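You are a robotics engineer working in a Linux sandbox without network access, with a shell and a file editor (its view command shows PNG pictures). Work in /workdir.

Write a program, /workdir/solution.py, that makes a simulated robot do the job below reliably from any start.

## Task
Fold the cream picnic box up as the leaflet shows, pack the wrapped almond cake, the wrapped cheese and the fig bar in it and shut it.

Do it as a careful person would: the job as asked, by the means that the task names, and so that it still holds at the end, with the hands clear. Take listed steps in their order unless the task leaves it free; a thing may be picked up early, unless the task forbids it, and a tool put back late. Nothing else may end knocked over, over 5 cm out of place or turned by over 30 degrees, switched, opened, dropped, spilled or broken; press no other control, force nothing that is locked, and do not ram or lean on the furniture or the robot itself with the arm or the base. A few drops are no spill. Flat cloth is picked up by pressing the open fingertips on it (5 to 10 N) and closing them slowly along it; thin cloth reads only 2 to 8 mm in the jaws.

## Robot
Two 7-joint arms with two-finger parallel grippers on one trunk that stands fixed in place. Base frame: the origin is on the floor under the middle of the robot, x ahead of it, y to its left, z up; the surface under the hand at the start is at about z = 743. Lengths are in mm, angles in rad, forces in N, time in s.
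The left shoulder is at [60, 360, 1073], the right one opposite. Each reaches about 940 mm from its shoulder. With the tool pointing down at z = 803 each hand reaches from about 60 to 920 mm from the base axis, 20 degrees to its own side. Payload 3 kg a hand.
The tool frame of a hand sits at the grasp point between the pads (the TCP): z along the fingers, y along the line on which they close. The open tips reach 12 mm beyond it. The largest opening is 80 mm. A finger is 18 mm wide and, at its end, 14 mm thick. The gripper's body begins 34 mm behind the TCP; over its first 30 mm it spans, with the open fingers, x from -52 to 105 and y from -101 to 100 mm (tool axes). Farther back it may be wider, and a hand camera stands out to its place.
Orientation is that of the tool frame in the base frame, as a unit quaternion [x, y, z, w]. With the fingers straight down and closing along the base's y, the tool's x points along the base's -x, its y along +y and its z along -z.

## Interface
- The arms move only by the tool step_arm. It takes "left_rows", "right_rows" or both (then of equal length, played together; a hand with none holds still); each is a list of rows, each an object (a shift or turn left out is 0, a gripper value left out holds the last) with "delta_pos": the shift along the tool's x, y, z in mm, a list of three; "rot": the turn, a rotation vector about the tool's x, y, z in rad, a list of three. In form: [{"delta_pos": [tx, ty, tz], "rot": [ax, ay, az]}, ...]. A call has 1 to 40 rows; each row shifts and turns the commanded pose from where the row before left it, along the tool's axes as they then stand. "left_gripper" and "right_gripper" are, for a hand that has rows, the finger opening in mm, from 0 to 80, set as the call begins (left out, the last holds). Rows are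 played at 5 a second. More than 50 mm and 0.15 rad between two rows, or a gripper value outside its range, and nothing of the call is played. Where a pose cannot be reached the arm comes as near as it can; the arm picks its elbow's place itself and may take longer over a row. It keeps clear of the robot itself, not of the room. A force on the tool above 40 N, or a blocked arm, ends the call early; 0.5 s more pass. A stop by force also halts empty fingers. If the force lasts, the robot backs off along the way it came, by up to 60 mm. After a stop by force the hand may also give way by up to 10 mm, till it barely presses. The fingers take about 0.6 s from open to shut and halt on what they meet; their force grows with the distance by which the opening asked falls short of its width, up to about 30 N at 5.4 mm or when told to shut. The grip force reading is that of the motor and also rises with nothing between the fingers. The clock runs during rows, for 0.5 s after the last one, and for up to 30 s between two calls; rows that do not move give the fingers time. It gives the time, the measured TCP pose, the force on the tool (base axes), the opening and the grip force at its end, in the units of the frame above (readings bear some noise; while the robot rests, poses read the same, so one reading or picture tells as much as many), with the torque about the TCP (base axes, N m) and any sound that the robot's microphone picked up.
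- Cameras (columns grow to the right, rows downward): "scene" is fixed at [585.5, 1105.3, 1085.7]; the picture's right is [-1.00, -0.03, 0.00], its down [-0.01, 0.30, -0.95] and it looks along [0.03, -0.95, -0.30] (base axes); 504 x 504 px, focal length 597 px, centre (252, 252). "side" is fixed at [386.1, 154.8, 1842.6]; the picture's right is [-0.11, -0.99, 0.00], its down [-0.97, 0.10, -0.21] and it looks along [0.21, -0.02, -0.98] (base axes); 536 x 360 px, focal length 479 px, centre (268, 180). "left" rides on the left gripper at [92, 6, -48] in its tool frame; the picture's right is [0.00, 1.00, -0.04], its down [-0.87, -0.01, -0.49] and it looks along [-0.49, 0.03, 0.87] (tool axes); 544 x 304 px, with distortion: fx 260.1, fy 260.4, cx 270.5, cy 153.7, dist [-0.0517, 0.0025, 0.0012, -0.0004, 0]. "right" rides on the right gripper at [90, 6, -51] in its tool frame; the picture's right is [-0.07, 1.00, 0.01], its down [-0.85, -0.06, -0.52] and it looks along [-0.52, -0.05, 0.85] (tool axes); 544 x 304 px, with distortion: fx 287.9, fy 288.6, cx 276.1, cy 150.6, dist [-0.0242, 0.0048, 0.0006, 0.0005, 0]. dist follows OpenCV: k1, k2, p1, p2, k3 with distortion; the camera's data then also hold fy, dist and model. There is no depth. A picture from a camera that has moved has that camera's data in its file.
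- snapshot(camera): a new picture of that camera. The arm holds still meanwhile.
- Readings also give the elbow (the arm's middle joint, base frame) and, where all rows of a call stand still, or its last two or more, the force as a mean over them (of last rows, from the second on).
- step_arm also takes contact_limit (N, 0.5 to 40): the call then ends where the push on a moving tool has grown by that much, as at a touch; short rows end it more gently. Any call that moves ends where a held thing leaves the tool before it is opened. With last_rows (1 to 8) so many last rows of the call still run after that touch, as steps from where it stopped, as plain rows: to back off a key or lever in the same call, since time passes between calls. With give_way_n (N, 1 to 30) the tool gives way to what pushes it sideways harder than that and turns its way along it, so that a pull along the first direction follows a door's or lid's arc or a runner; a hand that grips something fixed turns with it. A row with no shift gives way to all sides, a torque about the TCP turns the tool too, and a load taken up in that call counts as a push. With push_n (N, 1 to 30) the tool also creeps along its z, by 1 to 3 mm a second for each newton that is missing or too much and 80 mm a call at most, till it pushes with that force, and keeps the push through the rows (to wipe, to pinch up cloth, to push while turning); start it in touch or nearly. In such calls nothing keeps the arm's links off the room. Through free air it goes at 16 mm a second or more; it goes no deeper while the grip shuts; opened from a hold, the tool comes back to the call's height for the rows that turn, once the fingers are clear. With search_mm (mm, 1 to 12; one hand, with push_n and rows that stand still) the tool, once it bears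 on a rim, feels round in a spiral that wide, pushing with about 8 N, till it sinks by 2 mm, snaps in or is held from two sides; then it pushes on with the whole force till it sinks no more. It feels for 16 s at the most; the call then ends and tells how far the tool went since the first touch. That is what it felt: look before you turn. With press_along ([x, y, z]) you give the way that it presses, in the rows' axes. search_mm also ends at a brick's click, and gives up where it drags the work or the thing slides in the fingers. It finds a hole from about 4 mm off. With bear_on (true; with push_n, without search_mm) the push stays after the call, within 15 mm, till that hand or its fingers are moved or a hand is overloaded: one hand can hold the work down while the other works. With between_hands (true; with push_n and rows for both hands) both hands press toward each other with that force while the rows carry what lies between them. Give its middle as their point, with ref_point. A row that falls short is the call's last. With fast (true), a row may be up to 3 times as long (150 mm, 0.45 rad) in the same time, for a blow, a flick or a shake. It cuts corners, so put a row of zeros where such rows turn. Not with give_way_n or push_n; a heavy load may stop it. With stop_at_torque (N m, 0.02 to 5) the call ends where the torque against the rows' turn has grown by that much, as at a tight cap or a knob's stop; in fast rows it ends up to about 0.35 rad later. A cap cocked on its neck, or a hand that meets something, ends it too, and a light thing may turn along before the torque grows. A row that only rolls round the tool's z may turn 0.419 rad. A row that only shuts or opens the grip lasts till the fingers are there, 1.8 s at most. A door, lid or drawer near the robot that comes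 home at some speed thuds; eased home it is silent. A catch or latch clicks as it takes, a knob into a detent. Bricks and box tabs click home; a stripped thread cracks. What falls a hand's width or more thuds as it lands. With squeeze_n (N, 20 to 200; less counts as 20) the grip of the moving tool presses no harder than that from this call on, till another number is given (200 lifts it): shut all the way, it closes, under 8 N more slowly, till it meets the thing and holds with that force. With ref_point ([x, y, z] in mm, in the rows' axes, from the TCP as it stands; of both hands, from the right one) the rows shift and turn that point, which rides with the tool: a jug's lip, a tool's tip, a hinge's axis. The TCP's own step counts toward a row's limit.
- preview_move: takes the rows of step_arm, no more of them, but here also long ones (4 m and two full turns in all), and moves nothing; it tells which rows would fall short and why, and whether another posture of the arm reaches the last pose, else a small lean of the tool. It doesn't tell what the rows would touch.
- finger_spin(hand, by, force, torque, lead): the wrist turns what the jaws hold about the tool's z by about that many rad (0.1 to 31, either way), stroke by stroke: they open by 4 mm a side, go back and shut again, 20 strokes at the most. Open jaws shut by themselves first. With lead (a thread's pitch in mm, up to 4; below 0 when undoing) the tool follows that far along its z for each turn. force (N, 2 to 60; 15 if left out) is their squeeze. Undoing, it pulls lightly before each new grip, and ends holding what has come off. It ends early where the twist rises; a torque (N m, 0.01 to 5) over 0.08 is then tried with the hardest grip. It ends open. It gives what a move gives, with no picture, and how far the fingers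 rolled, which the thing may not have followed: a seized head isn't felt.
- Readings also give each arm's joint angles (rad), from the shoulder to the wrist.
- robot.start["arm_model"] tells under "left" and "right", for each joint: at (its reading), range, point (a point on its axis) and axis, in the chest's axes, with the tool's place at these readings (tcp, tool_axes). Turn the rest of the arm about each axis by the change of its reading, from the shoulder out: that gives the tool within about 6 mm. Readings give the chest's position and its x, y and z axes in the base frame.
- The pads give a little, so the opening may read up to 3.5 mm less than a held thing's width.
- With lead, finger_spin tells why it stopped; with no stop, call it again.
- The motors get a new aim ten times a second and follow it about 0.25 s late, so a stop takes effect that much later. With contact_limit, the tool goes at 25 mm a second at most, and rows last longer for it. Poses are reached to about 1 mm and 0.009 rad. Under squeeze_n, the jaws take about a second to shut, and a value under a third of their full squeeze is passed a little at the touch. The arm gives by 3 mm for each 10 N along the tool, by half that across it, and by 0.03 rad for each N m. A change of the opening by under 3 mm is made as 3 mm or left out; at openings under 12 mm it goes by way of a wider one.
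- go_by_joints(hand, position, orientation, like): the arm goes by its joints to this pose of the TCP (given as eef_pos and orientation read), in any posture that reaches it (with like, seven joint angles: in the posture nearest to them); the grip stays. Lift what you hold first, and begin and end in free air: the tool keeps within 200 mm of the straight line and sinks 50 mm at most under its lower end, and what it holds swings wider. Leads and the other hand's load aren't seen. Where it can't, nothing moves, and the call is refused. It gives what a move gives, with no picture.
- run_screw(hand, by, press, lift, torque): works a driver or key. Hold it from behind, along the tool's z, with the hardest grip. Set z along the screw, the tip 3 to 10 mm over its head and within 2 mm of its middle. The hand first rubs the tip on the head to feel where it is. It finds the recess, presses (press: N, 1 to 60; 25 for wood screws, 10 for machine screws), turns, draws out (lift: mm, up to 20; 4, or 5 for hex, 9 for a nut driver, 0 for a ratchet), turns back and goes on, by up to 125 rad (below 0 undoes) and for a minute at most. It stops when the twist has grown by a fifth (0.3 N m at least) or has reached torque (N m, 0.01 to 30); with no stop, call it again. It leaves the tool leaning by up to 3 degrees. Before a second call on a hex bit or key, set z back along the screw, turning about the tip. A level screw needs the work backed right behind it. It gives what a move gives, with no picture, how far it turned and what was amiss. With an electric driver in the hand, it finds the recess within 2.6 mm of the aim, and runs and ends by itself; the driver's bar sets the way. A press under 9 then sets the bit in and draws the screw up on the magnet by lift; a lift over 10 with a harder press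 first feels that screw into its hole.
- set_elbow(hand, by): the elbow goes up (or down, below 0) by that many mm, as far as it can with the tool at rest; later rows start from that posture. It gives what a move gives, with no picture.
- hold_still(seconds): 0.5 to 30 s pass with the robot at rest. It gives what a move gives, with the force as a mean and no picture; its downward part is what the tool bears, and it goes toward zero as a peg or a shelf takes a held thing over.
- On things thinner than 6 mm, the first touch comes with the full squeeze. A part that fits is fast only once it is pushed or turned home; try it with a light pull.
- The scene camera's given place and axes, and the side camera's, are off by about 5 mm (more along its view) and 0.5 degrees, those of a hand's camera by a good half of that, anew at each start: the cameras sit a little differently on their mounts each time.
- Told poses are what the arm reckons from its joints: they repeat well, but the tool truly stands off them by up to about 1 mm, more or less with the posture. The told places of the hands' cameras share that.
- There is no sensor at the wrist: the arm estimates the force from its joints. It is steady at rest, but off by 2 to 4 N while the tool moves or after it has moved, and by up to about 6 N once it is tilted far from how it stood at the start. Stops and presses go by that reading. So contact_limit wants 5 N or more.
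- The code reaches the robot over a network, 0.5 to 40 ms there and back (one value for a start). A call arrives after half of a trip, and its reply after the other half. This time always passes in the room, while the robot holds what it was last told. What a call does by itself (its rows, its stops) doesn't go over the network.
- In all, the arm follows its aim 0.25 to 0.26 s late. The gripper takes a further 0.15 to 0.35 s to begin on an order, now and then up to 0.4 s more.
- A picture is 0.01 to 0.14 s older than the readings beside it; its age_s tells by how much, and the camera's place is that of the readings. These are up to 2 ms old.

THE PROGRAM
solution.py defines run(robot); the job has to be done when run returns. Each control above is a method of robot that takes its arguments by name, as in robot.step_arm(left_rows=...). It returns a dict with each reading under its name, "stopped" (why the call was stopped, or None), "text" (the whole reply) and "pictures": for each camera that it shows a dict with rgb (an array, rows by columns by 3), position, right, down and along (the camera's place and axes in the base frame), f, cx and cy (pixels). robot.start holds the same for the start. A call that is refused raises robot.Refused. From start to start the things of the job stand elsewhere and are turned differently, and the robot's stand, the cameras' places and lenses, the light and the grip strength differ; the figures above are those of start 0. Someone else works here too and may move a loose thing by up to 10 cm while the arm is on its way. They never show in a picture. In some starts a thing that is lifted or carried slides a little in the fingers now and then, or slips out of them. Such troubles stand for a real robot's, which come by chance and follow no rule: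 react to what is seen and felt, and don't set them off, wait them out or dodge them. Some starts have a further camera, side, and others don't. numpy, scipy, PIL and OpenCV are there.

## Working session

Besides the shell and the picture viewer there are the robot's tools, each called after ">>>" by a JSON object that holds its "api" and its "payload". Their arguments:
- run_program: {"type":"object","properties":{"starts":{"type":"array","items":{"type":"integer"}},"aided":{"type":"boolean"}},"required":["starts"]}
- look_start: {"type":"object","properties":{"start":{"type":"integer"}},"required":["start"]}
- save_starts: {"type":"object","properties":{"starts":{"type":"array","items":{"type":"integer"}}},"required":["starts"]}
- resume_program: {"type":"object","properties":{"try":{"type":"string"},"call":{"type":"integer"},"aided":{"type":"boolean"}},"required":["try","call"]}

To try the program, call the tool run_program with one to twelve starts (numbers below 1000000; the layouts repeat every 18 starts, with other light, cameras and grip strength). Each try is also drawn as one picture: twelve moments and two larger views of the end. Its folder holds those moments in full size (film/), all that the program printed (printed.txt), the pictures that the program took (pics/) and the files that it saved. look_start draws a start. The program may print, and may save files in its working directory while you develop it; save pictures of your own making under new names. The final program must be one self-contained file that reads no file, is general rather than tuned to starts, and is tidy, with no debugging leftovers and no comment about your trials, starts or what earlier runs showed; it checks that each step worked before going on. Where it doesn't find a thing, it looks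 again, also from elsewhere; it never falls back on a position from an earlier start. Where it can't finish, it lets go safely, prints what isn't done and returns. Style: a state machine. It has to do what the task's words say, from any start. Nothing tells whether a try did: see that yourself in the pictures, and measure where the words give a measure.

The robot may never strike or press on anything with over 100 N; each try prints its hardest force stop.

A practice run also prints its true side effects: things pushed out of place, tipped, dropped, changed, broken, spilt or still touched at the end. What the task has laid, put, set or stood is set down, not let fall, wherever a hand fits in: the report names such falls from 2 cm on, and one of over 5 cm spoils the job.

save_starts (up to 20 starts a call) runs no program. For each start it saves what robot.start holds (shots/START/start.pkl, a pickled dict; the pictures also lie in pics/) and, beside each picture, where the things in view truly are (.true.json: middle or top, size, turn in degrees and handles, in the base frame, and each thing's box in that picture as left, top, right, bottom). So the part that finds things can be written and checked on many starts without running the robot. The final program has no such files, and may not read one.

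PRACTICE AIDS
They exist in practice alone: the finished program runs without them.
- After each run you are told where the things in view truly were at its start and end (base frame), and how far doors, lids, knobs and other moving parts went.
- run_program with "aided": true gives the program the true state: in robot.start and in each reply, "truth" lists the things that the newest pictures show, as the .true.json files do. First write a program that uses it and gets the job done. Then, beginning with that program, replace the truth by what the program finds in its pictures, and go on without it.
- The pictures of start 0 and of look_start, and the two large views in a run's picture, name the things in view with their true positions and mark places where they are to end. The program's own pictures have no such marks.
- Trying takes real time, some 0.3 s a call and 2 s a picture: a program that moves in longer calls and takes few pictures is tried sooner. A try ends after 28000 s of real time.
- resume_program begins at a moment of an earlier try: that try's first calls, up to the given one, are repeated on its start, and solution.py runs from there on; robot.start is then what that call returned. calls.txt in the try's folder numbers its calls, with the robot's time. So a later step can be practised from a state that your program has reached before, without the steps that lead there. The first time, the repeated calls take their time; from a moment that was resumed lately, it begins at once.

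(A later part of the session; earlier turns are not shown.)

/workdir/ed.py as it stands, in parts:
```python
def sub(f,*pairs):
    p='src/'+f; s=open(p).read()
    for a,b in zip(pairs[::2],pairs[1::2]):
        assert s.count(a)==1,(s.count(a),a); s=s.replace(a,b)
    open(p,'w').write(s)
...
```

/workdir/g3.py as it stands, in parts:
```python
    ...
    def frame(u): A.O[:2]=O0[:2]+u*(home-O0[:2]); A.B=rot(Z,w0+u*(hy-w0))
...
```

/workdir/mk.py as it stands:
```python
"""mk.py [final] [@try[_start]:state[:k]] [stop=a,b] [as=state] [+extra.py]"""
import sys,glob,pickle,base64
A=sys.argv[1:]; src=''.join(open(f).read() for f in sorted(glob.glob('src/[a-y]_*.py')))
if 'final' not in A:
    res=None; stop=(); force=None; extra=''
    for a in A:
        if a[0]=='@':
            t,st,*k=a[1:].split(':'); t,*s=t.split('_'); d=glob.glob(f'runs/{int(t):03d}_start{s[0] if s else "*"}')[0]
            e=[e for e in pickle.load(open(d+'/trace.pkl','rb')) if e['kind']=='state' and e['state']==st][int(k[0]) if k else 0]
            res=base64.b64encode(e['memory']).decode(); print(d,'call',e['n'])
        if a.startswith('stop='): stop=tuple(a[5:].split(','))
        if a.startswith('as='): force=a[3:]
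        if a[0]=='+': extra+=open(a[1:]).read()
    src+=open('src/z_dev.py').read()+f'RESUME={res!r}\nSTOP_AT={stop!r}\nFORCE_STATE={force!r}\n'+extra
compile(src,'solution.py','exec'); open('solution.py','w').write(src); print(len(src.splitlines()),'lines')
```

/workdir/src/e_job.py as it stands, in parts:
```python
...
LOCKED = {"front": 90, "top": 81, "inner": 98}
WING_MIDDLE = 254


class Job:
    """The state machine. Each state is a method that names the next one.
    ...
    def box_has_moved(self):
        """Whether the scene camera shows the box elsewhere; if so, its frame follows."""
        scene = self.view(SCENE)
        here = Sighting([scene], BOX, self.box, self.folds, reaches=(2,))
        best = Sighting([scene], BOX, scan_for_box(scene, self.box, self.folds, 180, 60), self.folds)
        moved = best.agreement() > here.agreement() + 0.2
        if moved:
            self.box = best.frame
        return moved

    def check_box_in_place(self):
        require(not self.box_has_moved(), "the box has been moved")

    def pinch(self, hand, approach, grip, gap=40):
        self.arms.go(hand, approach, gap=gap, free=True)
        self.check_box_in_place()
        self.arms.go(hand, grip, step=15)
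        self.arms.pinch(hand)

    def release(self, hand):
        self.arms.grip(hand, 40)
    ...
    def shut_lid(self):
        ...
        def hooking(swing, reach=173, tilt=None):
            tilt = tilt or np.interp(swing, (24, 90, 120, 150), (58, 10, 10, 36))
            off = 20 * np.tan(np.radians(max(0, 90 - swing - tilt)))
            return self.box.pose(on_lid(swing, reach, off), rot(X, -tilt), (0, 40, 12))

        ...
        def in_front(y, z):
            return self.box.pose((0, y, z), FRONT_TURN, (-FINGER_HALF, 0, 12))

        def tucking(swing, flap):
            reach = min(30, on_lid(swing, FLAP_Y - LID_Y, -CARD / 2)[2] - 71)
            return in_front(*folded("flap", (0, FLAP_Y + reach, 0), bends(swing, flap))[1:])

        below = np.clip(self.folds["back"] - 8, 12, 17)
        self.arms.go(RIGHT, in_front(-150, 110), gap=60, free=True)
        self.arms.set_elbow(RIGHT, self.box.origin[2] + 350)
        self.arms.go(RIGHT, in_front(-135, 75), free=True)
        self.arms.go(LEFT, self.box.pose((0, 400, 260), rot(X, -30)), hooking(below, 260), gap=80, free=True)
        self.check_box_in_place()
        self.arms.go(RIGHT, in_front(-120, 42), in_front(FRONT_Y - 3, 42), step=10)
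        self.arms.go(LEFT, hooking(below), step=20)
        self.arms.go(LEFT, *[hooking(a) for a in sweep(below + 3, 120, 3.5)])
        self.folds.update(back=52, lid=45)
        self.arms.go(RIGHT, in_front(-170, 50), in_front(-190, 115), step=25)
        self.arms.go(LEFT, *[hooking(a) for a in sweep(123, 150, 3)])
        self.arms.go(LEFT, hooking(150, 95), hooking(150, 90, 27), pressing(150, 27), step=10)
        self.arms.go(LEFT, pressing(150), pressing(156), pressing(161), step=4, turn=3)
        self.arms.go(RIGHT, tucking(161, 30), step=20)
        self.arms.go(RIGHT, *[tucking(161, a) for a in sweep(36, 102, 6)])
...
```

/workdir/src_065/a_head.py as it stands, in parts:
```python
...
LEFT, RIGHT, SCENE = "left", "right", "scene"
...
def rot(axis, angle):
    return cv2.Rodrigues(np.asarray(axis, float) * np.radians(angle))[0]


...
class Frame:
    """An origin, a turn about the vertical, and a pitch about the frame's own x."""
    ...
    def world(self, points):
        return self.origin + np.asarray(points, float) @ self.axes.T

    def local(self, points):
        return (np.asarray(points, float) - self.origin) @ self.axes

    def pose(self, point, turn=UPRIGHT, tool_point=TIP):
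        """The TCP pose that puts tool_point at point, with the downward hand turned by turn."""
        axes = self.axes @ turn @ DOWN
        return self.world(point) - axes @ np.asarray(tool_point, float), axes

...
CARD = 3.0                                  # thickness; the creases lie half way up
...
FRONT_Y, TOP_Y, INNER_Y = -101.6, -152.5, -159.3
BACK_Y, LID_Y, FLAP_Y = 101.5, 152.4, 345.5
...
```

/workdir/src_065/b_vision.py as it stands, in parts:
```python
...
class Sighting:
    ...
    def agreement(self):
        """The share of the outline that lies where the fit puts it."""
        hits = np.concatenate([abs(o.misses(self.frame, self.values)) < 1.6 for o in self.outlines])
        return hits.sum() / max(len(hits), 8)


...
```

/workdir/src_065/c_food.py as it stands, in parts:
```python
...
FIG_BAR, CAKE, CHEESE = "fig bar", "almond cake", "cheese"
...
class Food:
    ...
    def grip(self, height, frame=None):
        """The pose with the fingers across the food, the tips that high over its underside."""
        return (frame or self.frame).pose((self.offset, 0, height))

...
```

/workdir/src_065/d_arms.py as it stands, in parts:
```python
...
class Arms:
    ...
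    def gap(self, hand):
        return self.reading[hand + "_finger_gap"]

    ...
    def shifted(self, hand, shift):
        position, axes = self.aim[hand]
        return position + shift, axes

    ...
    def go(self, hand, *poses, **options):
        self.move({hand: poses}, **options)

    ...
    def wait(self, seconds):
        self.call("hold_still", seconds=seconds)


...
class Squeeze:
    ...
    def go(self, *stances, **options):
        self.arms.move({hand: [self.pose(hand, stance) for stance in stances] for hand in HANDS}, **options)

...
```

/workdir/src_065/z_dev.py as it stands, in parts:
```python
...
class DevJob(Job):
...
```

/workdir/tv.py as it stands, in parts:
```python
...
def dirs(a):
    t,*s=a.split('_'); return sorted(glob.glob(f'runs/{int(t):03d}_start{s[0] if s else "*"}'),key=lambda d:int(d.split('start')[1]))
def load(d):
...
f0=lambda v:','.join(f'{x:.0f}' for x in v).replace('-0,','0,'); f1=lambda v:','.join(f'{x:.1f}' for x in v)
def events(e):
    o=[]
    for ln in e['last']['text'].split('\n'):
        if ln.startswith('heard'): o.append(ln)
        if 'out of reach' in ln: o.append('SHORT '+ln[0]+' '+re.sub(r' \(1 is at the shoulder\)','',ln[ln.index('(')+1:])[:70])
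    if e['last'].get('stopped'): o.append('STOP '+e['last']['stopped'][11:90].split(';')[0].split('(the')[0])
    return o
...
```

>>> {"api": "run_program", "payload": {"starts": [3012,3015,3023], "aided": true}}

```text
start 3012: the program ran to its end; ended at 2141 s after 1852 calls; force stops 1, the hardest at 40 N; side effects: none; picture: runs/067_start3012/film.png
truly, at the start (base frame, mm): cream picnic box middle [578.0, 199.0, 746.0], turned 4.0 degrees; wrapped almond cake middle [797.0, -108.0, 765.0], turned -141.0 degrees; cream picnic box inside top [578.0, 201.0, 747.0], turned 4.0 degrees; wrapped cheese middle [764.0, -190.0, 764.0], turned -178.0 degrees; fig bar middle [725.0, -266.0, 764.0], turned 125.0 degrees; cream picnic box left side middle [456.0, 191.0, 746.0], turned to 0.0 degrees (shut 90.0, open 0.0); cream picnic box back wall middle [570.0, 326.0, 746.0], turned to -0.0 degrees (shut 90.0, open 0.0); cream picnic box left back ear middle [448.0, 317.0, 746.0], turned to 0.0 degrees (shut 90.0, open 0.0); cream picnic box front wall middle [587.0, 72.0, 746.0], turned to -0.0 degrees (shut 90.0, open 0.0); cream picnic box right side middle [700.0, 207.0, 746.0], turned to 0.0 degrees (shut 90.0, open 0.0); cream picnic box left front ear middle [465.0, 64.0, 746.0], turned to -0.0 degrees (shut 90.0, open 0.0); picnic serving board middle [757.0, -183.0, 750.0], turned -28.0 degrees; cream picnic box right back ear middle [692.0, 333.0, 746.0], turned to 0.0 degrees (shut 90.0, open 0.0); cream picnic box wall top middle [589.0, 43.0, 746.0], turned to -0.0 degrees (shut 90.0, open 0.0); cream picnic box lid middle [562.0, 448.0, 746.0], turned to 0.0 degrees (shut 90.0, open 0.0); cream picnic box left lid wing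 middle [450.0, 444.0, 746.0], turned to 0.0 degrees (shut 90.0, open 0.0)
truly, at the end (base frame, mm): cream picnic box middle [500.0, 305.0, 746.0], turned 3.0 degrees; wrapped almond cake middle [795.0, -106.0, 765.0], turned -135.0 degrees; cream picnic box inside top [500.0, 307.0, 747.0], turned 3.0 degrees; wrapped cheese middle [727.0, -216.0, 778.0], turned 165.0 degrees; fig bar middle [718.0, -246.0, 764.0], turned 129.0 degrees; picnic serving board middle [757.0, -183.0, 750.0], turned -28.0 degrees; cream picnic box right lid wing middle [599.0, 563.0, 746.0], turned to 0.0 degrees (shut 90.0, open 0.0); cream picnic box lid flap middle [481.0, 671.0, 746.0], turned to 0.1 degrees (shut 90.0, open 0.0); cream picnic box lid middle [487.0, 554.0, 746.0], turned to -0.0 degrees (shut 90.0, open 0.0); cream picnic box right back ear middle [611.0, 438.0, 760.0], turned to 1.3 degrees (shut 90.0, open 0.0); cream picnic box back wall middle [494.0, 432.0, 746.0], turned to -0.0 degrees (shut 90.0, open 0.0); cream picnic box left lid wing middle [375.0, 551.0, 746.0], turned to 0.1 degrees (shut 90.0, open 0.0); cream picnic box left back ear middle [377.0, 425.0, 761.0], turned to 1.2 degrees (shut 90.0, open 0.0); cream picnic box right side middle [618.0, 311.0, 760.0], turned to 33.2 degrees (shut 90.0, open 0.0)
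truly, parts that move: cream picnic box left side turns from 90 (shut) to 0 (open) degrees: 0 at the start, 0 to 67.4 on the way, 35.8 at the end; cream picnic box back wall turns from 90 (shut) to 0 (open) degrees: -0 at the start, -1.1 to 1.7 on the way, -0 at the end; cream picnic box left back ear turns from 90 (shut) to 0 (open) degrees: 0 at the start, 0 to 1.2 on the way, 1.2 at the end; cream picnic box front wall turns from 90 (shut) to 0 (open) degrees: -0 at the start, -0 to 1 on the way, 0.9 at the end; cream picnic box right side turns from 90 (shut) to 0 (open) degrees: 0 at the start, 0 to 62.8 on the way, 33.2 at the end; cream picnic box left front ear turns from 90 (shut) to 0 (open) degrees: -0 at the start, -0 to -0 on the way, 0 at the end; cream picnic box right back ear turns from 90 (shut) to 0 (open) degrees: 0 at the start, 0 to 1.3 on the way, 1.3 at the end; cream picnic box wall top turns from 90 (shut) to 0 (open) degrees: -0 at the start, -0 to 0.2 on the way, 0.2 at the end
check_tray: stopped in row 5 (right hand): the force on the tool passed its limit at 40 N (the readings are from after the stop); the commanded pose is now the measured one
The fig bar has been moved.
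The fig bar has been moved.
The fig bar has been moved.
The fig bar has been moved.
The fig bar has been moved.

start 3015: the program ran to its end; ended at 1269 s after 1094 calls; force stops 0; side effects: none; picture: runs/067_start3015/film.png
truly, at the start (base frame, mm): cream picnic box middle [612.0, 226.0, 740.0], turned -3.0 degrees; wrapped almond cake middle [647.0, -68.0, 759.0], turned -86.0 degrees; cream picnic box inside top [612.0, 228.0, 741.0], turned -3.0 degrees; wrapped cheese middle [621.0, -148.0, 759.0], turned 172.0 degrees; fig bar middle [568.0, -217.0, 758.0], turned -17.0 degrees; cream picnic box left side middle [490.0, 233.0, 740.0], turned to 0.0 degrees (shut 90.0, open 0.0); cream picnic box left front ear middle [483.0, 106.0, 740.0], turned to -0.0 degrees (shut 90.0, open 0.0); cream picnic box front wall middle [605.0, 99.0, 740.0], turned to -0.0 degrees (shut 90.0, open 0.0); cream picnic box wall top middle [603.0, 70.0, 740.0], turned to -0.0 degrees (shut 90.0, open 0.0); picnic serving board middle [615.0, -138.0, 744.0], turned -24.0 degrees; cream picnic box inner wall middle [602.0, 42.0, 740.0], turned to 0.0 degrees (shut 90.0, open 0.0); cream picnic box left back ear middle [497.0, 360.0, 740.0], turned to 0.0 degrees (shut 90.0, open 0.0); cream picnic box back wall middle [619.0, 353.0, 740.0], turned to -0.0 degrees (shut 90.0, open 0.0); cream picnic box right side middle [734.0, 219.0, 740.0], turned to 0.0 degrees (shut 90.0, open 0.0); cream picnic box right front ear middle [727.0, 92.0, 740.0], turned to -0.0 degrees (shut 90.0, open 0.0); cream picnic box right back ear middle [741.0, 346.0, 740.0], turned to 0.0 degrees (shut 90.0, open 0.0)
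truly, at the end (base frame, mm): cream picnic box middle [499.0, 304.0, 740.0], turned 3.0 degrees; wrapped almond cake middle [645.0, -69.0, 759.0], turned -84.0 degrees; cream picnic box inside top [499.0, 306.0, 741.0], turned 3.0 degrees; wrapped cheese middle [621.0, -148.0, 759.0], turned 172.0 degrees; fig bar middle [567.0, -214.0, 758.0], turned -17.0 degrees; picnic serving board middle [615.0, -138.0, 744.0], turned -24.0 degrees; cream picnic box right lid wing middle [598.0, 562.0, 740.0], turned to 0.0 degrees (shut 90.0, open 0.0); cream picnic box lid flap middle [480.0, 670.0, 740.0], turned to 0.1 degrees (shut 90.0, open 0.0); cream picnic box lid middle [486.0, 553.0, 740.0], turned to 0.1 degrees (shut 90.0, open 0.0); cream picnic box right back ear middle [610.0, 437.0, 755.0], turned to 1.3 degrees (shut 90.0, open 0.0); cream picnic box left lid wing middle [374.0, 550.0, 740.0], turned to 0.1 degrees (shut 90.0, open 0.0); cream picnic box back wall middle [493.0, 431.0, 740.0], turned to -0.1 degrees (shut 90.0, open 0.0); cream picnic box inner wall middle [509.0, 120.0, 741.0], turned to -0.0 degrees (shut 90.0, open 0.0); cream picnic box wall top middle [508.0, 148.0, 740.0], turned to 0.0 degrees (shut 90.0, open 0.0); cream picnic box left back ear middle [376.0, 424.0, 755.0], turned to 1.3 degrees (shut 90.0, open 0.0); cream picnic box right front ear middle [623.0, 183.0, 754.0], turned to -0.0 degrees (shut 90.0, open 0.0)
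truly, parts that move: cream picnic box left side turns from 90 (shut) to 0 (open) degrees: 0 at the start, 0 to 66 on the way, 35.1 at the end; cream picnic box left front ear turns from 90 (shut) to 0 (open) degrees: -0 at the start, -0 to -0 on the way, 0 at the end; cream picnic box front wall turns from 90 (shut) to 0 (open) degrees: -0 at the start, -0 to 0.7 on the way, 0.7 at the end; cream picnic box wall top turns from 90 (shut) to 0 (open) degrees: -0 at the start, -0 to -0 on the way, 0 at the end; cream picnic box inner wall turns from 90 (shut) to 0 (open) degrees: 0 at the start, 0 to 0 on the way, -0 at the end; cream picnic box left back ear turns from 90 (shut) to 0 (open) degrees: 0 at the start, 0 to 1.3 on the way, 1.3 at the end; cream picnic box back wall turns from 90 (shut) to 0 (open) degrees: -0 at the start, -1.5 to 1.4 on the way, -0.1 at the end; cream picnic box right side turns from 90 (shut) to 0 (open) degrees: 0 at the start, 0 to 65 on the way, 34.5 at the end

start 3023: the program ran to its end; ended at 1071 s after 917 calls; force stops 0; side effects: none; picture: runs/067_start3023/film.png
truly, at the start (base frame, mm): cream picnic box middle [499.0, 102.0, 745.0], turned 29.0 degrees; wrapped almond cake middle [771.0, -287.0, 766.0], turned 87.0 degrees; cream picnic box inside top [498.0, 103.0, 747.0], turned 29.0 degrees; wrapped cheese middle [701.0, -256.0, 764.0], turned 98.0 degrees; fig bar middle [628.0, -272.0, 764.0], turned 82.0 degrees; cream picnic box left front ear middle [455.0, -69.0, 745.0], turned to -0.0 degrees (shut 90.0, open 0.0); picnic serving board middle [690.0, -265.0, 749.0], turned -102.0 degrees; cream picnic box back wall middle [437.0, 213.0, 745.0], turned to -0.0 degrees (shut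 90.0, open 0.0); cream picnic box right side middle [606.0, 162.0, 745.0], turned to 0.0 degrees (shut 90.0, open 0.0); cream picnic box inner wall middle [589.0, -59.0, 745.0], turned to 0.0 degrees (shut 90.0, open 0.0); cream picnic box right back ear middle [543.0, 272.0, 745.0], turned to 0.0 degrees (shut 90.0, open 0.0); cream picnic box left side middle [392.0, 42.0, 745.0], turned to 0.0 degrees (shut 90.0, open 0.0); cream picnic box wall top middle [575.0, -34.0, 745.0], turned to -0.0 degrees (shut 90.0, open 0.0); cream picnic box front wall middle [561.0, -9.0, 745.0], turned to -0.0 degrees (shut 90.0, open 0.0); cream picnic box left back ear middle [331.0, 153.0, 745.0], turned to 0.0 degrees (shut 90.0, open 0.0); cream picnic box right front ear middle [668.0, 50.0, 745.0], turned to -0.0 degrees (shut 90.0, open 0.0)
truly, at the end (base frame, mm): cream picnic box middle [499.0, 305.0, 745.0], turned 3.0 degrees; wrapped almond cake middle [771.0, -287.0, 766.0], turned 87.0 degrees; cream picnic box inside top [499.0, 307.0, 747.0], turned 3.0 degrees; wrapped cheese middle [702.0, -256.0, 764.0], turned 99.0 degrees; fig bar middle [634.0, -272.0, 764.0], turned 82.0 degrees; picnic serving board middle [690.0, -265.0, 749.0], turned -102.0 degrees; cream picnic box right lid wing middle [599.0, 563.0, 745.0], turned to 0.0 degrees (shut 90.0, open 0.0); cream picnic box lid flap middle [481.0, 671.0, 745.0], turned to 0.1 degrees (shut 90.0, open 0.0); cream picnic box lid middle [487.0, 554.0, 745.0], turned to 0.0 degrees (shut 90.0, open 0.0); cream picnic box right back ear middle [610.0, 437.0, 760.0], turned to 1.3 degrees (shut 90.0, open 0.0); cream picnic box left lid wing middle [375.0, 552.0, 745.0], turned to 0.1 degrees (shut 90.0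, open 0.0); cream picnic box back wall middle [493.0, 432.0, 745.0], turned to -0.0 degrees (shut 90.0, open 0.0); cream picnic box left back ear middle [377.0, 426.0, 761.0], turned to 1.3 degrees (shut 90.0, open 0.0); cream picnic box right side middle [617.0, 311.0, 759.0], turned to 33.4 degrees (shut 90.0, open 0.0)
truly, parts that move: cream picnic box left front ear turns from 90 (shut) to 0 (open) degrees: -0 at the start, -0 to -0 on the way, 0 at the end; cream picnic box back wall turns from 90 (shut) to 0 (open) degrees: -0 at the start, -1.1 to 1.5 on the way, -0 at the end; cream picnic box right side turns from 90 (shut) to 0 (open) degrees: 0 at the start, 0 to 63.1 on the way, 33.4 at the end; cream picnic box inner wall turns from 90 (shut) to 0 (open) degrees: 0 at the start, 0 to 0.3 on the way, 0.3 at the end; cream picnic box right back ear turns from 90 (shut) to 0 (open) degrees: 0 at the start, 0 to 1.3 on the way, 1.3 at the end; cream picnic box left side turns from 90 (shut) to 0 (open) degrees: 0 at the start, 0 to 68.6 on the way, 36.5 at the end; cream picnic box wall top turns from 90 (shut) to 0 (open) degrees: -0 at the start, -0 to 0.5 on the way, 0.5 at the end; cream picnic box front wall turns from 90 (shut) to 0 (open) degrees: -0 at the start, -0 to 1 on the way, 0.9 at the end
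```

```bash
cd /workdir && for k in fig cake cheese; do python3 g6.py $k 67; done
```

```text
067_start3012
 w31v30.1 30.4>30.4/1.2^1.2 c1.4 t0 s1 
 w31v30.1 30.8>30.4/1.2^1.5 c1.7 t1 s1 
 w31v30.1 30.4>30.4/2.3^2.7 c2.2 t0 s1 
 w31v30.1 30.2>30.4/1.5^1.4 c1.4 t0 s1 
 w31v30.0 31.1>30.8/0.4 30.3>30.4/1.6^2.1 c2.3 t0 s1 
 w31v30.1 31.0>30.8/0.5^0.2 30.2>30.4/1.5^1.7 c1.7 t0 s1 
 w31v30.2 31.1>30.8/0.7^0.5 c0.7 t0 s1 
 w31v30.2 30.5>30.4/1.9^2.2 c2.0 t0 s1 
 w31v28.9 c0.0 t0 s0 LEFT
 w31v29.7 c0.0 t0 s0 LEFT
 w31v29.6 c0.0 t0 s0 LEFT
 w31v29.6 c0.0 t0 s0 LEFT
 w31v29.7 c0.0 t0 s0 LEFT
067_start3015
 w35v33.2 34.5>34.3/1.7^1.9 c2.3 t0 s1 
 w35v33.1 35.0>34.7/0.7^0.3 34.0>33.8/1.3^1.0 c1.3 t0 s1 
 w35v32.8 34.3>34.3/1.3^2.4 c0.2 t0 s38 
 w35v32.9 34.4>34.5/1.8^2.3 c1.4 t0 s3 
 w35v33.2 34.5>34.5/1.4^1.9 c1.9 t0 s1 
 w35v33.0 34.5>34.5/1.9^1.9 c2.0 t0 s1 
 w35v33.0 34.5>34.3/1.8^2.4 c1.9 t0 s1 
 w35v33.0 34.3>34.3/1.3^2.0 c1.6 t0 s1 
067_start3023
 w34v32.9 34.2>34.1/0.3 33.6>33.7/2.2^2.4 c2.0 t0 s2 
 w34v33.0 33.9>33.7/0.9^1.2 c1.9 t0 s1 
 w34v33.1 34.2>34.1/1.0^1.2 c1.1 t0 s1 
 w34v33.2 34.5>34.1/0.9^0.7 c0.6 t0 s1 
 w34v33.1 34.6>34.1/0.4 33.6>33.7/2.4^2.1 c2.4 t0 s1 
 w34v33.0 34.1>34.1/1.4^1.4 c1.7 t0 s1 
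 w34v33.0 34.5>34.1/0.5^0.5 33.5>33.7/2.3^2.2 c1.5 t0 s2 
 w34v33.0 35.1>34.5/0.2 34.1>33.9/1.1^2.1 c1.8 t0 s1 
067_start3012
 w47v46.6 46.7>46.8/1.2^2.1 c1.9 t0 s1 
 w47v46.5 48.0>47.6/0.4 47.2>47.2/1.6^1.8 c1.9 t0 s1 
 w47v46.4 47.3>47.2/0.5 46.7>46.4/1.0^2.7 c2.5 t0 s2 
 w47v46.5 47.4>47.2/1.1^1.3 c0.8 t0 s1 
 w47v46.4 47.3>47.2/0.6^0.8 c0.9 t0 s1 
 w47v46.4 47.3>47.2/0.6^0.6 c0.9 t0 s1 
 w47v46.5 47.4>47.2/0.2 47.2>47.2/0.7^0.2 46.6>46.4/0.7^2.0 c2.0 t0 s1 
 w47v46.4 47.1>47.2/1.1^1.5 c1.5 t0 s1 
 w47v46.5 47.4>47.2/0.7^0.6 c0.3 t0 s1 
 w47v46.4 47.3>47.2/0.9^0.6 c0.9 t0 s1 
067_start3015
 w48v47.8 48.5>48.1/0.7^0.8 c0.7 t0 s1 
 w48v47.7 48.4>48.3/1.2^0.9 c0.7 t0 s1 
 w48v47.7 48.4>48.3/1.5^1.3 c1.0 t0 s1 
 w48v47.7 48.4>48.3/0.9^0.9 c0.8 t0 s1 
 w48v47.8 48.5>48.3/0.9^0.7 c1.1 t0 s1 
067_start3023
067_start3012
 w41v40.3 41.4>41.2/1.6^1.4 c4.0 t10 s4 
067_start3015
067_start3023
 w41v39.9 41.2>40.9/0.5^0.9 c0.9 t1 s1 
```

```bash
cd /workdir && python3 tv.py 67_3012 -q | cut -c1-900; python3 - <<'EOF'
from tv import *
T=load('runs/067_start3015')
for e in T:
    if e['kind']=='call' and e['stack'] and 'place_food' in [s[0] for s in e['stack']] and e['name']!='snapshot' and e['last']['right_gripper_force']<0.35 and 'right_gripper' not in e['args'] and e['last']['right_finger_gap']<36: print(e['n'],end=' ')
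EOF
```

```text
067_start3012 |find_blank@0 |crease_sides@13 F32 |check_tray@32 [978 STOP row 4 (right hand): the held thing left the tool] [979 STOP row 5 (right hand): the held thing left the tool] [1219 STOP row 5 (right hand): the force on the tool passed its limit at 40 N ] <<check_tray: stopped in row 5 (right hand): the force on the tool passed its limit at 40 N (the readings are from after the stop); the commanded pose is now the measured one>> |recover@1219 |check_tray@1229 <<The fig bar has been moved.>> <<The fig bar has been moved.>> <<The fig bar has been moved.>> <<The fig bar has been moved.>> <<The fig bar has been moved.>> END L=36 R=33 LB=1 RB=1 cake(272,-426,21) cheese(199,-532,34) fig(188,-562,20)
269 270 271 272 273 
```

```bash
cd /workdir && python3 - <<'EOF'
from tv import *
def show(d,a,b,ks):
  for e in load(d):
    if e['kind']=='call' and a<=e['n']<=b and e['name']!='snapshot':
        l=e['last']; print(e['n'],e['stack'][-1][0][:8],l['t'],f0(l['right_eef_pos']),f0(l['right_ft_force']),e['args'].get('right_gripper',''),l['right_finger_gap'],l['right_gripper_force'],*[f"{k} {f0(e['W'][k]['centre'])}/{e['W'][k]['yaw']:.0f}/{e['W'][k]['tilt']}" for k in ks],*events(e))
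show('runs/067_start3015',266,274,['fig']); print()
show('runs/067_start3012',976,980,['cake']); print()
show('runs/067_start3012',1212,1222,['cheese','fig'])
EOF
```

```text
266 pick_foo 323.6 569,-215,786 1,1,-1  34.5 2.2 fig 568,-215,774/-15/0
267 view 324.7 569,-215,786 1,1,-1  34.5 1.6 fig 568,-215,774/-15/0
269 place_fo 325.7 569,-216,808 -1,0,-1  34.0 0.1 fig 568,-215,758/-16/0
270 place_fo 327.8 419,-214,807 1,0,1  34.0 0.0 fig 568,-215,758/-16/0
271 place_fo 330.1 569,-215,808 0,0,1  34.0 0.0 fig 568,-215,758/-16/0
272 place_fo 332.6 569,-215,807 0,0,0  34.0 0.1 fig 568,-215,758/-16/0
273 set_down 333.5 569,-216,790 -1,-1,2  34.0 0.0 fig 568,-215,758/-16/0
274 set_down 335.1 569,-215,776 -4,0,16  34.3 0.6 fig 568,-215,757/-16/0

977 place_fo 1117.2 796,-107,811 1,0,-2  47.2 2.7 cake 797,-107,802/-138/0
978 place_fo 1118.3 739,-107,810 2,0,-0  46.8 2.9 cake 740,-108,801/-123/0 STOP row 4 (right hand): the held thing left the tool
979 place_fo 1120.0 646,-107,812 0,0,-0  46.8 2.1 cake 646,-107,802/-98/0 STOP row 5 (right hand): the held thing left the tool
980 place_fo 1122.1 796,-107,812 0,0,0  46.8 2.8 cake 797,-107,803/-138/0

1212 view 1383.3 764,-189,790 0,-1,-1  41.2 1.7 cheese 764,-190,781/-178/0 fig 722,-267,764/124/0
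1214 place_fo 1384.2 763,-189,812 0,0,-0  41.2 1.1 cheese 763,-190,802/-178/0 fig 722,-267,764/124/0
1215 place_fo 1386.3 614,-189,810 2,-1,-2  41.2 0.4 cheese 614,-190,801/-138/0 fig 749,-223,764/121/0
1216 place_fo 1388.5 764,-188,810 1,-1,1  41.2 1.5 cheese 764,-189,801/-178/0 fig 749,-223,764/121/0
1217 place_fo 1391.0 764,-189,810 1,0,0  41.2 1.2 cheese 764,-189,801/-178/0 fig 749,-223,764/121/0
1218 set_down 1391.9 764,-188,793 0,0,1  41.2 0.9 cheese 764,-189,784/-178/0 fig 749,-223,764/121/0
1219 set_down 1393.7 765,-189,784 -1,-1,3  42.4 4.0 cheese 765,-190,778/-178/10 fig 750,-223,764/121/0 STOP row 5 (right hand): the force on the tool passed its limit at 40 N 
1220 let_go 1395.2 763,-189,841 1,0,-0  42.4 4.2 cheese 763,-189,835/-178/10 fig 750,-223,764/121/0
1221 set_down 1396.5 764,-190,794 0,1,0  42.4 3.7 cheese 764,-190,788/-178/10 fig 750,-223,764/121/0
1222 set_down 1398.0 764,-189,783 -3,-1,14  42.4 4.3 cheese 764,-190,777/-178/10 fig 750,-223,763/121/0
```

```bash
cd /workdir
python3 - <<'EOF'
from tv import *
from collections import defaultdict
R=defaultdict(list)
for a in ('63','64','65'):
  for d in dirs(a):
    for e in load(d):
        if e['kind']=='moved': R[e['state']].append(f"{e['here']*100:.0f}/{e['best']*100:.0f}")
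for k,v in R.items(): print(k,*sorted(v)[:14])
EOF
python3 tv.py 65_3013 | tr '|' '\n' | tail -16 | cut -c1-150
```

```text
crease_sides 78/79 79/79 79/80 79/80 82/82 83/83 83/83 83/84 84/84 85/85 86/84 86/86 87/87 88/88
raise_sides 55/67 62/72 64/70 66/70 75/76 76/77 78/81 80/79 81/82 83/86 85/86 90/90 91/92 92/94
fold_back_ears 100/100 51/44 53/65 54/42 63/41 67/34 68/34 68/66 69/70 69/71 70/67 70/71 71/73 74/76
recover 0/95 1/93 1/94 1/96 12/75 20/76 28/46 30/35 43/80 48/75 60/60 7/74 9/84 92/91
hold_tray 63/68 65/66 67/70 73/75 74/73 78/76 79/79 79/79 81/80 81/80 81/83 83/85 84/87 88/87
move_box 57/66 59/38 59/73 66/69 66/71 67/75 70/71 74/86 78/87 80/88 82/84 82/86 85/82 85/88
fold_back 77/77 79/84 81/82 85/86 87/87 88/87 88/88 91/86 92/92 93/93 94/90 94/93 95/94 96/95
crease_wings 46/29 49/50 56/31 56/57 57/56 57/58 59/60 63/64 64/64 65/17 67/67 71/72 74/76 77/76
raise_wings 41/44 48/47 49/49 50/33 53/32 54/55 54/57 57/53 59/57 64/62 69/69 72/70 76/75 77/78
place_food 59/64 60/55 60/61 61/59 61/61 61/66 63/63 63/64 64/66 65/66 65/66 65/66 67/64 67/67
shut_lid 0/0 0/26 0/27 0/28 0/28 12/5 18/12 20/17 40/40 47/46 50/50 51/53 56/30 58/60
turn_blank 100/100
pick_food@394 w78 a90 w78 w77 w49 
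place_food@451 m91/92 w74 w70 
check_lid@461 (a87 B23) (a87 Fl55 RW91 LW89) 
shut_lid@467 m0/28 <<shut_lid: the box has been moved>> 
recover@472 m1/93 
check_lid@478 (a85 B23) (a85 Fl55 RW91 LW90) 
shut_lid@484 m0/28 <<shut_lid: the box has been moved>> 
recover@489 m1/94 
check_lid@495 (a84 B23) (a85 Fl55 RW92 LW89) 
shut_lid@501 m0/27 <<shut_lid: the box has been moved>> 
recover@506 m1/96 
check_lid@513 (a84 B23) (a84 Fl55 RW92 LW89) 
shut_lid@519 m0/26 <<shut_lid: the box has been moved>> 
recover@524 m0/95 
check_lid@530 (a85 B23) (a85 Fl55 RW91 LW89) 
give_up@536 <<Not done: shutting the lid>> END 
```

```bash
cd /workdir && python3 - <<'EOF'
from ed import *
sub('e_job.py','''        moved = best.agreement() > here.agreement() + 0.2
''','''        shift = np.linalg.norm(self.box.local(best.frame.world(BOX_ENDS)) - BOX_ENDS, axis=1).max()
        moved = shift > 12 and best.agreement() > max(here.agreement() + 0.2, 0.4)
''',
'''WING_MIDDLE = 254
''','''WING_MIDDLE = 254
BOX_ENDS = np.array([(0, FRONT_Y, 0), (0, FLAP_Y, 0)])
''',
'''        self.arms.go(LEFT, self.box.pose((0, 400, 260), rot(X, -30)), hooking(below, 260), gap=80, free=True)
        self.check_box_in_place()
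        self.arms.go(RIGHT, in_front(-120, 42), in_front(FRONT_Y - 3, 42), step=10)
''','''        self.check_box_in_place()
        self.arms.go(RIGHT, in_front(-120, 42), in_front(FRONT_Y - 3, 42), step=10)
        self.arms.go(LEFT, self.box.pose((0, 400, 260), rot(X, -30)), hooking(below, 260), gap=80, free=True)
        self.check_box_in_place()
''')
EOF
grep -n "def place_food" -A18 src/e_job.py | head -5; python3 pv.py 65_3013 452 470; cat pv.py
```

```text
627:    def place_food(self):
628-        food, (x, y, yaw) = self.food, SLOTS[self.food.name]
629-        slot = Frame(self.box.world((x, y, CARD)), self.box.yaw + yaw)
630-        above = food.grip(80, slot)
631-        self.arms.go(RIGHT, self.arms.shifted(RIGHT, Z * (above[0] - self.arms.aim[RIGHT][0])), above, step=20, turn=6)
65_3013 
"""pv.py try_start n n ... : mosaic of snapshots -> v/a.png"""
import sys,cv2,numpy as np
from tv import *
ims=[]; A=sys.argv[1:]; sc=1
for a in A:
    if a[0]=='x': sc=float(a[1:])
    elif '_' in a: T={e['n']:e for e in load(dirs(a)[0]) if 'pic' in e}; print(a,[(n,e['args']['camera'][0]) for n,e in T.items()] if len(A)==1 else '')
    else:
        im=cv2.imdecode(T[int(a)]['pic']['rgb'],1)
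        if im.shape[0]>304: im=np.pad(im[150:454],((0,0),(20,20),(0,0)))
        ims.append(cv2.resize(im,None,fx=sc,fy=sc,interpolation=cv2.INTER_AREA))
if ims:
    k=2 if sc>.7 else 3; ims+=[0*ims[0]]*(-len(ims)%k); cv2.imwrite('v/a.png',np.vstack([np.hstack(ims[i:i+k]) for i in range(0,len(ims),k)])[...,::-1])Traceback (most recent call last):
  File "/workdir/pv.py", line 9, in <module>
    im=cv2.imdecode(T[int(a)]['pic']['rgb'],1)
                    ~^^^^^^^^
KeyError: 452
```

View /workdir/runs/065_start3015/film.png

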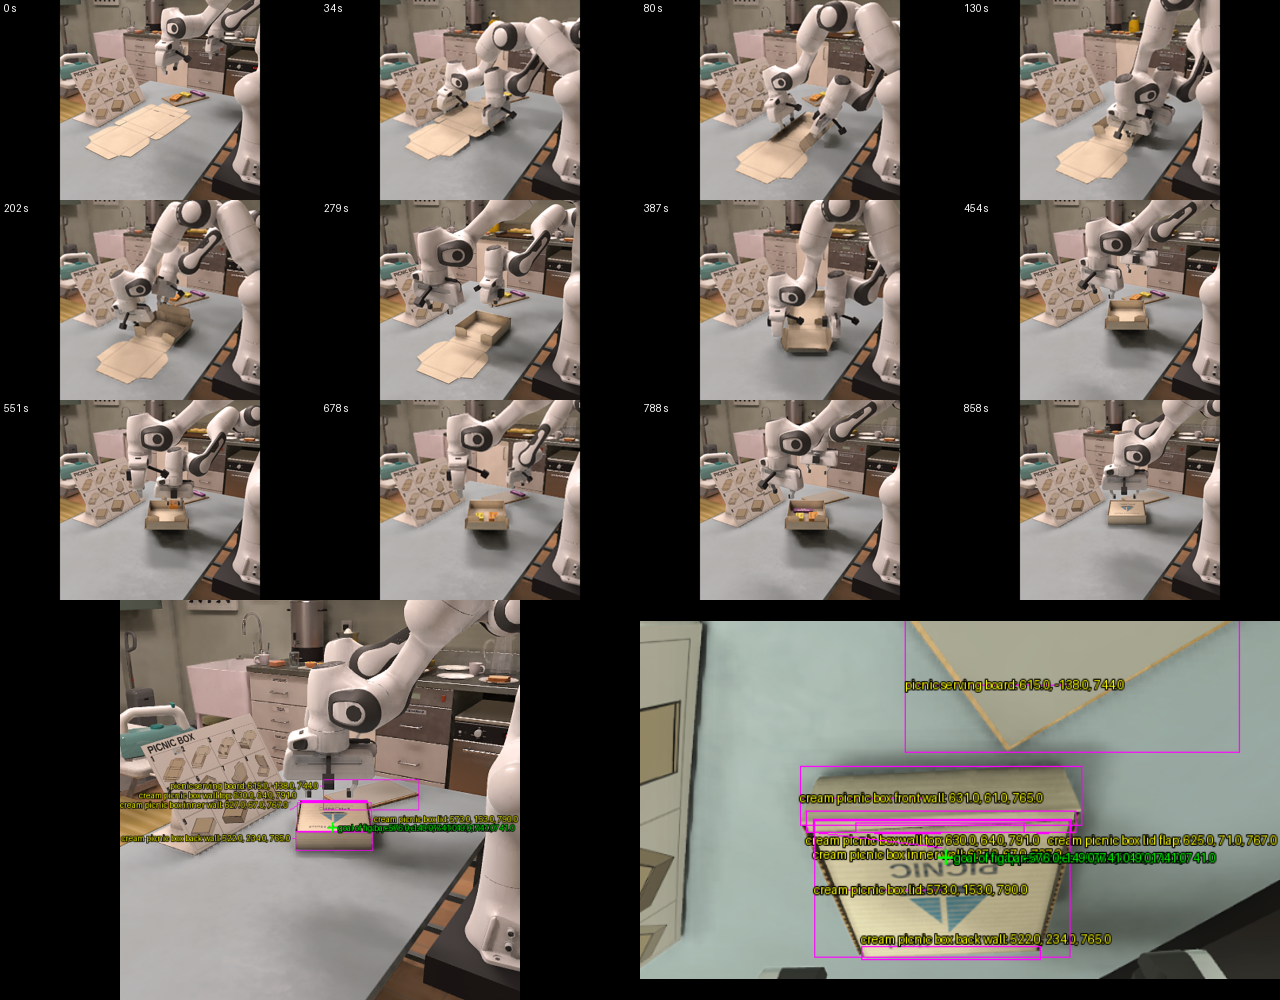

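```bash
cd /workdir && cat > x4.py <<'EOF'

DROP={CAKE:(-150,-170,40),CHEESE:(0,-92,20),FIG_BAR:(0,0,10)}
def place_food(self):
    food=self.food
    if food.name in DROP:
        x,y,yaw=DROP.pop(food.name); above=food.grip(80,Frame(self.box.world((x,y,CARD)),self.box.yaw+yaw)); g=self.arms.gap(RIGHT)
        self.arms.go(RIGHT, self.arms.shifted(RIGHT, Z * (above[0] - self.arms.aim[RIGHT][0])), above, step=20, turn=6)
        self.arms.grip(RIGHT,g+5); self.arms.wait(1); self.arms.grip(RIGHT,g)
    return Job.place_food(self)
DevJob.place_food=place_food
EOF
python3 mk.py @65_3015:find_food +x4.py
```

```text
runs/065_start3015 call 220
1551 lines
```

>>> {"api": "resume_program", "payload": {"try": "065_start3015", "call": 220, "aided": true}}

```text
start 3015: the program ran to its end; ended at 1140 s after 595 calls; force stops 0; side effects: wj cheese was dropped, not set down; wrapped cheese was let fall 6 cm into its place; picture: runs/068_start3015/film.png
truly, at the start (base frame, mm): cream picnic box middle [612.0, 226.0, 740.0], turned -3.0 degrees; wrapped almond cake middle [647.0, -68.0, 759.0], turned -86.0 degrees; cream picnic box inside top [612.0, 228.0, 741.0], turned -3.0 degrees; wrapped cheese middle [621.0, -148.0, 759.0], turned 172.0 degrees; fig bar middle [568.0, -217.0, 758.0], turned -17.0 degrees; cream picnic box left side middle [490.0, 233.0, 740.0], turned to 0.0 degrees (shut 90.0, open 0.0); cream picnic box left front ear middle [483.0, 106.0, 740.0], turned to -0.0 degrees (shut 90.0, open 0.0); cream picnic box front wall middle [605.0, 99.0, 740.0], turned to -0.0 degrees (shut 90.0, open 0.0); cream picnic box wall top middle [603.0, 70.0, 740.0], turned to -0.0 degrees (shut 90.0, open 0.0); picnic serving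 board middle [615.0, -138.0, 744.0], turned -24.0 degrees; cream picnic box inner wall middle [602.0, 42.0, 740.0], turned to 0.0 degrees (shut 90.0, open 0.0); cream picnic box left back ear middle [497.0, 360.0, 740.0], turned to 0.0 degrees (shut 90.0, open 0.0); cream picnic box back wall middle [619.0, 353.0, 740.0], turned to -0.0 degrees (shut 90.0, open 0.0); cream picnic box right side middle [734.0, 219.0, 740.0], turned to 0.0 degrees (shut 90.0, open 0.0); cream picnic box right front ear middle [727.0, 92.0, 740.0], turned to -0.0 degrees (shut 90.0, open 0.0); cream picnic box right back ear middle [741.0, 346.0, 740.0], turned to 0.0 degrees (shut 90.0, open 0.0)
truly, at the end (base frame, mm): cream picnic box middle [569.0, 162.0, 740.0], turned 33.0 degrees; wrapped almond cake middle [523.0, 169.0, 751.0], turned -57.0 degrees; cream picnic box inside top [568.0, 163.0, 741.0], turned 33.0 degrees; wrapped cheese middle [602.0, 86.0, 763.0], turned -146.0 degrees; fig bar middle [570.0, -217.0, 758.0], turned -17.0 degrees; cream picnic box left back ear middle [458.0, 206.0, 766.0], turned to 91.5 degrees (shut 90.0, open 0.0); cream picnic box right back ear middle [575.0, 279.0, 766.0], turned to 96.1 degrees (shut 90.0, open 0.0); cream picnic box wall top middle [622.0, 79.0, 791.0], turned to 79.4 degrees (shut 90.0, open 0.0); cream picnic box left side middle [487.0, 109.0, 765.0], turned to 88.7 degrees (shut 90.0, open 0.0); cream picnic box back wall middle [501.0, 267.0, 751.0], turned to 25.1 degrees (shut 90.0, open 0.0); cream picnic box right side middle [650.0, 214.0, 765.0], turned to 88.9 degrees (shut 90.0, open 0.0); cream picnic box left lid wing middle [365.0, 307.0, 819.0], turned to 89.6 degrees (shut 90.0, open 0.0); cream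 picnic box inner wall middle [620.0, 82.0, 767.0], turned to 99.7 degrees (shut 90.0, open 0.0); cream picnic box lid middle [440.0, 361.0, 799.0], turned to -2.2 degrees (shut 90.0, open 0.0); cream picnic box right lid wing middle [520.0, 406.0, 819.0], turned to 90.4 degrees (shut 90.0, open 0.0); cream picnic box front wall middle [624.0, 76.0, 765.0], turned to 89.5 degrees (shut 90.0, open 0.0)
truly, parts that move: cream picnic box left side turns from 90 (shut) to 0 (open) degrees: 0 at the start, 0 to 133.4 on the way, 88.7 at the end; cream picnic box left front ear turns from 90 (shut) to 0 (open) degrees: -0 at the start, -0.2 to 129.3 on the way, 89.6 at the end; cream picnic box front wall turns from 90 (shut) to 0 (open) degrees: -0 at the start, -0 to 90.7 on the way, 89.5 at the end; cream picnic box wall top turns from 90 (shut) to 0 (open) degrees: -0 at the start, -0 to 97.6 on the way, 79.4 at the end; cream picnic box inner wall turns from 90 (shut) to 0 (open) degrees: 0 at the start, 0 to 112.3 on the way, 99.7 at the end; cream picnic box left back ear turns from 90 (shut) to 0 (open) degrees: 0 at the start, 0 to 160 on the way, 91.5 at the end; cream picnic box back wall turns from 90 (shut) to 0 (open) degrees: -0 at the start, -1.3 to 28.4 on the way, 25.1 at the end; cream picnic box right side turns from 90 (shut) to 0 (open) degrees: 0 at the start, 0 to 134.1 on the way, 88.9 at the end
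The almond cake has not come up.
The almond cake has slipped.
The cheese has slipped.
The cheese has not come up.
The cheese has been moved.
The cheese has been moved.
Not done: packing the cheese, packing the fig bar, shutting the lid
```

```bash
cd /workdir && python3 tv.py 68 | cut -c1-1500; python3 g6.py cake 68;  python3 - <<'EOF'
from tv import *
T=load('runs/068_start3015'); last=None
for e in T:
    if e['kind']=='call' and 'cheese' in e['W']:
        s=' '.join(f"{k} {f0(e['W'][k]['centre'])}/{e['W'][k]['yaw']:.0f}/{e['W'][k]['tilt']}" for k in ('cheese',))+' box '+f0(e['W']['box'])
        if s!=last and e['n']>440: print(e['n'],e['stack'][-1][0],s,f0(e['last']['right_ft_force']))
        last=s
print([(e['n'],e['stack'][0][0][:4]) for e in T if 'pic' in e and e['n']>440])
EOF
```

```text
068_start3015 |find_food@220 a100 a83 a89 room5@0 |pick_food@233 w91 (alm 0,0,-0 0d s-0.1,-0.0,-1.2 a100) w98 w47 w96 <<The almond cake has not come up.>> |find_food@299 a100 a79 a89 room5@0 |pick_food@313 w90 (alm 0,0,0 0d s-0.3,-0.1,-1.2 a100) w98 w95 w49 |place_food@385 m75/74 w0 <<The almond cake has slipped.>> |find_food@395 a73 a88 a60 room5@0 |pick_food@408 w92 (alm 0,0,1 0d s0.5,-3.0,0.7 a61) w94 w84 w66 |place_food@510 m76/74 w84 w96 |find_food@520 a32 a81 a87 room5@0 |pick_food@533 w85 (che 1,0,-0 -0d s-0.6,-1.2,-1.2 a98) w97 w98 w46 |place_food@593 m80/74 w-0 <<The cheese has slipped.>> |find_food@603 a98 a41 room5@0 |pick_food@626 w47 (che 3,1,1 -0d s4.4,-8.1,-0.7 a32) w40 w32 w40 <<The cheese has not come up.>> |find_food@729 a97 a42 room5@0 |pick_food@751 w45 (che 6,-3,-0 -1d s3.8,0.1,0.3 a38) w37 <<The cheese has been moved.>> |find_food@759 a100 a42 room5@0 |pick_food@781 w45 (che 5,-2,0 -1d s3.9,-2.5,0.0 a31) w39 <<The cheese has been moved.>> |find_food@789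 a99 a42 room5@0 |give_up@811 <<Not done: packing the cheese, packing the fig bar, shutting the lid>> END L=89 R=89 LF=90 RF=90 LB=92 RB=96 F=90 T=79 I=100 B=25 Lid=-2 LW=90 RW=90 Fl=54 cake(-34,31,13) cheese(-13,-82,25) fig(-205,-318,20)
068_start3015
 w48v48.0 48.3>48.3/0.5^0.7 c0.0 t0 s0 LEFT
 w48v47.9 48.4>48.3/0.8 47.8>47.8/1.5^2.0 c0.1 t15 s68 LEFT
 w48v45.0 49.5>50.1/0.7 49.3>49.0/0.6 48.5>48.3/0.5 48.1>46.0/0.3 47.9>48.1/0.6 47.3>40.5/2.5^0.8 47.1>45.3/3.5^0.9 46.9>47.1/1.2^1.0 46.7>45.3/1.3^1.4 c1.1 t0 s5 
447 grip_gently cheese 622,-148,759/172/0 box 577,150,738,32 0,1,2
466 jaws_press cheese 622,-149,759/172/0 box 577,150,738,32 -1,0,1
560 grip_gently cheese 622,-148,759/172/0 box 577,150,738,32 -1,2,2
585 grip_gently cheese 622,-148,763/172/0 box 577,150,738,32 0,2,-0
590 pick_food cheese 622,-148,776/172/0 box 577,150,738,32 1,1,-1
594 place_food cheese 626,71,824/-128/0 box 577,150,738,32 -1,2,-0
595 place_food cheese 605,81,763/-146/90 box 577,150,738,32 -2,1,1
630 pick_food cheese 602,86,763/-146/90 box 573,155,738,32 0,0,1
631 view cheese 602,86,763/-146/90 box 573,156,738,32 0,0,1
633 pick_food cheese 601,87,763/-146/90 box 573,156,738,33 -1,1,1
634 grip_gently cheese 601,88,763/-146/90 box 572,157,738,33 0,1,2
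635 grip_gently cheese 600,89,763/-146/90 box 571,158,738,33 0,1,3
645 grip_gently cheese 600,89,763/-146/90 box 570,159,738,33 0,1,3
655 grip_gently cheese 600,88,763/-146/90 box 570,159,738,33 0,1,3
665 grip_gently cheese 601,88,763/-146/90 box 570,160,738,33 0,1,2
681 grip_gently cheese 601,87,763/-146/90 box 570,160,738,33 0,1,3
685 grip_gently cheese 601,87,763/-146/90 box 569,161,738,33 0,1,2
695 grip_gently cheese 602,87,763/-146/90 box 569,161,738,33 0,1,2
705 grip_gently cheese 602,86,763/-146/89 box 569,161,738,33 0,1,2
709 grip_gently cheese 602,87,763/-146/90 box 569,161,738,33 0,1,2
710 grip_gently cheese 602,86,763/-146/90 box 569,161,738,33 0,1,3
718 grip_gently cheese 602,86,763/-146/90 box 569,162,738,33 0,1,2
[(510, 'pick'), (512, 'plac'), (514, 'plac'), (520, 'plac'), (524, 'find'), (527, 'find'), (530, 'find'), (533, 'find'), (536, 'pick'), (539, 'pick'), (593, 'pick'), (599, 'plac'), (601, 'plac'), (607, 'find'), (610, 'find'), (613, 'find'), (616, 'find'), (619, 'find'), (622, 'find'), (626, 'find'), (629, 'pick'), (632, 'pick'), (727, 'pick'), (733, 'find'), (736, 'find'), (739, 'find'), (742, 'find'), (745, 'find'), (748, 'find'), (751, 'find'), (754, 'pick'), (757, 'pick'), (763, 'find'), (766, 'find'), (769, 'find'), (772, 'find'), (775, 'find'), (778, 'find'), (781, 'find'), (784, 'pick'), (787, 'pick'), (793, 'find'), (796, 'find'), (799, 'find'), (802, 'find'), (805, 'find'), (808, 'find'), (811, 'find')]
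```

```bash
cd /workdir && cat > sh.py <<'EOF'
from tv import *
def show(d,a,b,ks):
  for e in load(dirs(d)[0]):
    if e['kind']=='call' and a<=e['n']<=b and e['name']!='snapshot':
        l=e['last']; print(e['n'],e['stack'][-1][0][:8],l['t'],f0(l['right_eef_pos']),f0(l['right_ft_force']),np.round(e['args'].get('right_gripper',0),1) or '',l['right_finger_gap'],l['right_gripper_force'],*[f"{k} {f0(e['W'][k]['centre'])}/{e['W'][k]['yaw']:.0f}/{e['W'][k]['tilt']}" for k in ks if k in e['W']],*events(e))
show(sys.argv[1],int(sys.argv[2]),int(sys.argv[3]),sys.argv[4:])
EOF
python3 sh.py 68 284 298 cake; python3 sh.py 68 382 388 cake; python3 pv.py 68_3015 402 405 408 411
```

```text
284 grip_gen 526.5 647,-68,769 -1,1,2 48.3 48.3 0.9 cake 647,-68,759/-86/0
285 jaws_pre 527.5 647,-68,769 -1,1,2  48.3 0.5 cake 647,-68,759/-86/0
286 jaws_pre 528.5 647,-68,769 -1,1,2  48.3 0.4 cake 647,-68,759/-86/0
287 jaws_pre 529.5 647,-68,769 -1,1,2  48.3 0.1 cake 647,-68,759/-86/0
288 jaws_pre 530.5 647,-68,769 -1,1,2  48.3 0.7 cake 647,-68,759/-86/0
289 grip_gen 531.5 647,-68,772 0,2,-1  48.3 0.4 cake 647,-68,759/-86/0
290 jaws_pre 532.5 647,-68,772 0,2,-0  48.3 0.8 cake 647,-68,759/-86/0
291 jaws_pre 533.5 647,-68,772 0,2,-0  48.3 0.7 cake 647,-68,759/-86/0
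292 jaws_pre 534.6 647,-68,772 0,2,-0  48.3 0.7 cake 647,-68,759/-86/0
293 jaws_pre 535.6 647,-68,772 0,2,-1  48.3 0.7 cake 647,-68,759/-86/0
294 pick_foo 536.9 647,-68,785 0,1,-1  48.1 0.0 cake 647,-68,759/-86/0
295 pick_foo 538.4 647,-68,785 0,0,-1  48.1 0.0 cake 647,-68,759/-86/0
296 view 539.5 647,-68,785 0,1,-1  48.1 0.1 cake 647,-68,759/-86/0
298 leave_fo 540.6 647,-68,785 0,1,-1 57.0 57.0 0.0 cake 647,-68,759/-86/0
382 pick_foo 636.4 646,-69,786 0,0,-1  47.8 1.9 cake 646,-68,774/-86/0
383 pick_foo 637.9 646,-69,786 0,0,-1  47.8 2.4 cake 646,-68,774/-86/0
384 view 638.9 646,-69,786 0,1,-1  47.8 2.4 cake 646,-68,774/-86/0
386 place_fo 641.3 541,-76,834 1,2,0  47.8 2.3 cake 541,-76,822/-108/0
387 place_fo 642.4 540,-76,834 1,2,1 52.8 52.9 0.0 cake 528,-74,754/-108/15
388 place_fo 643.9 540,-76,834 1,2,1  52.9 0.1 cake 528,-74,754/-108/15
68_3015 
```

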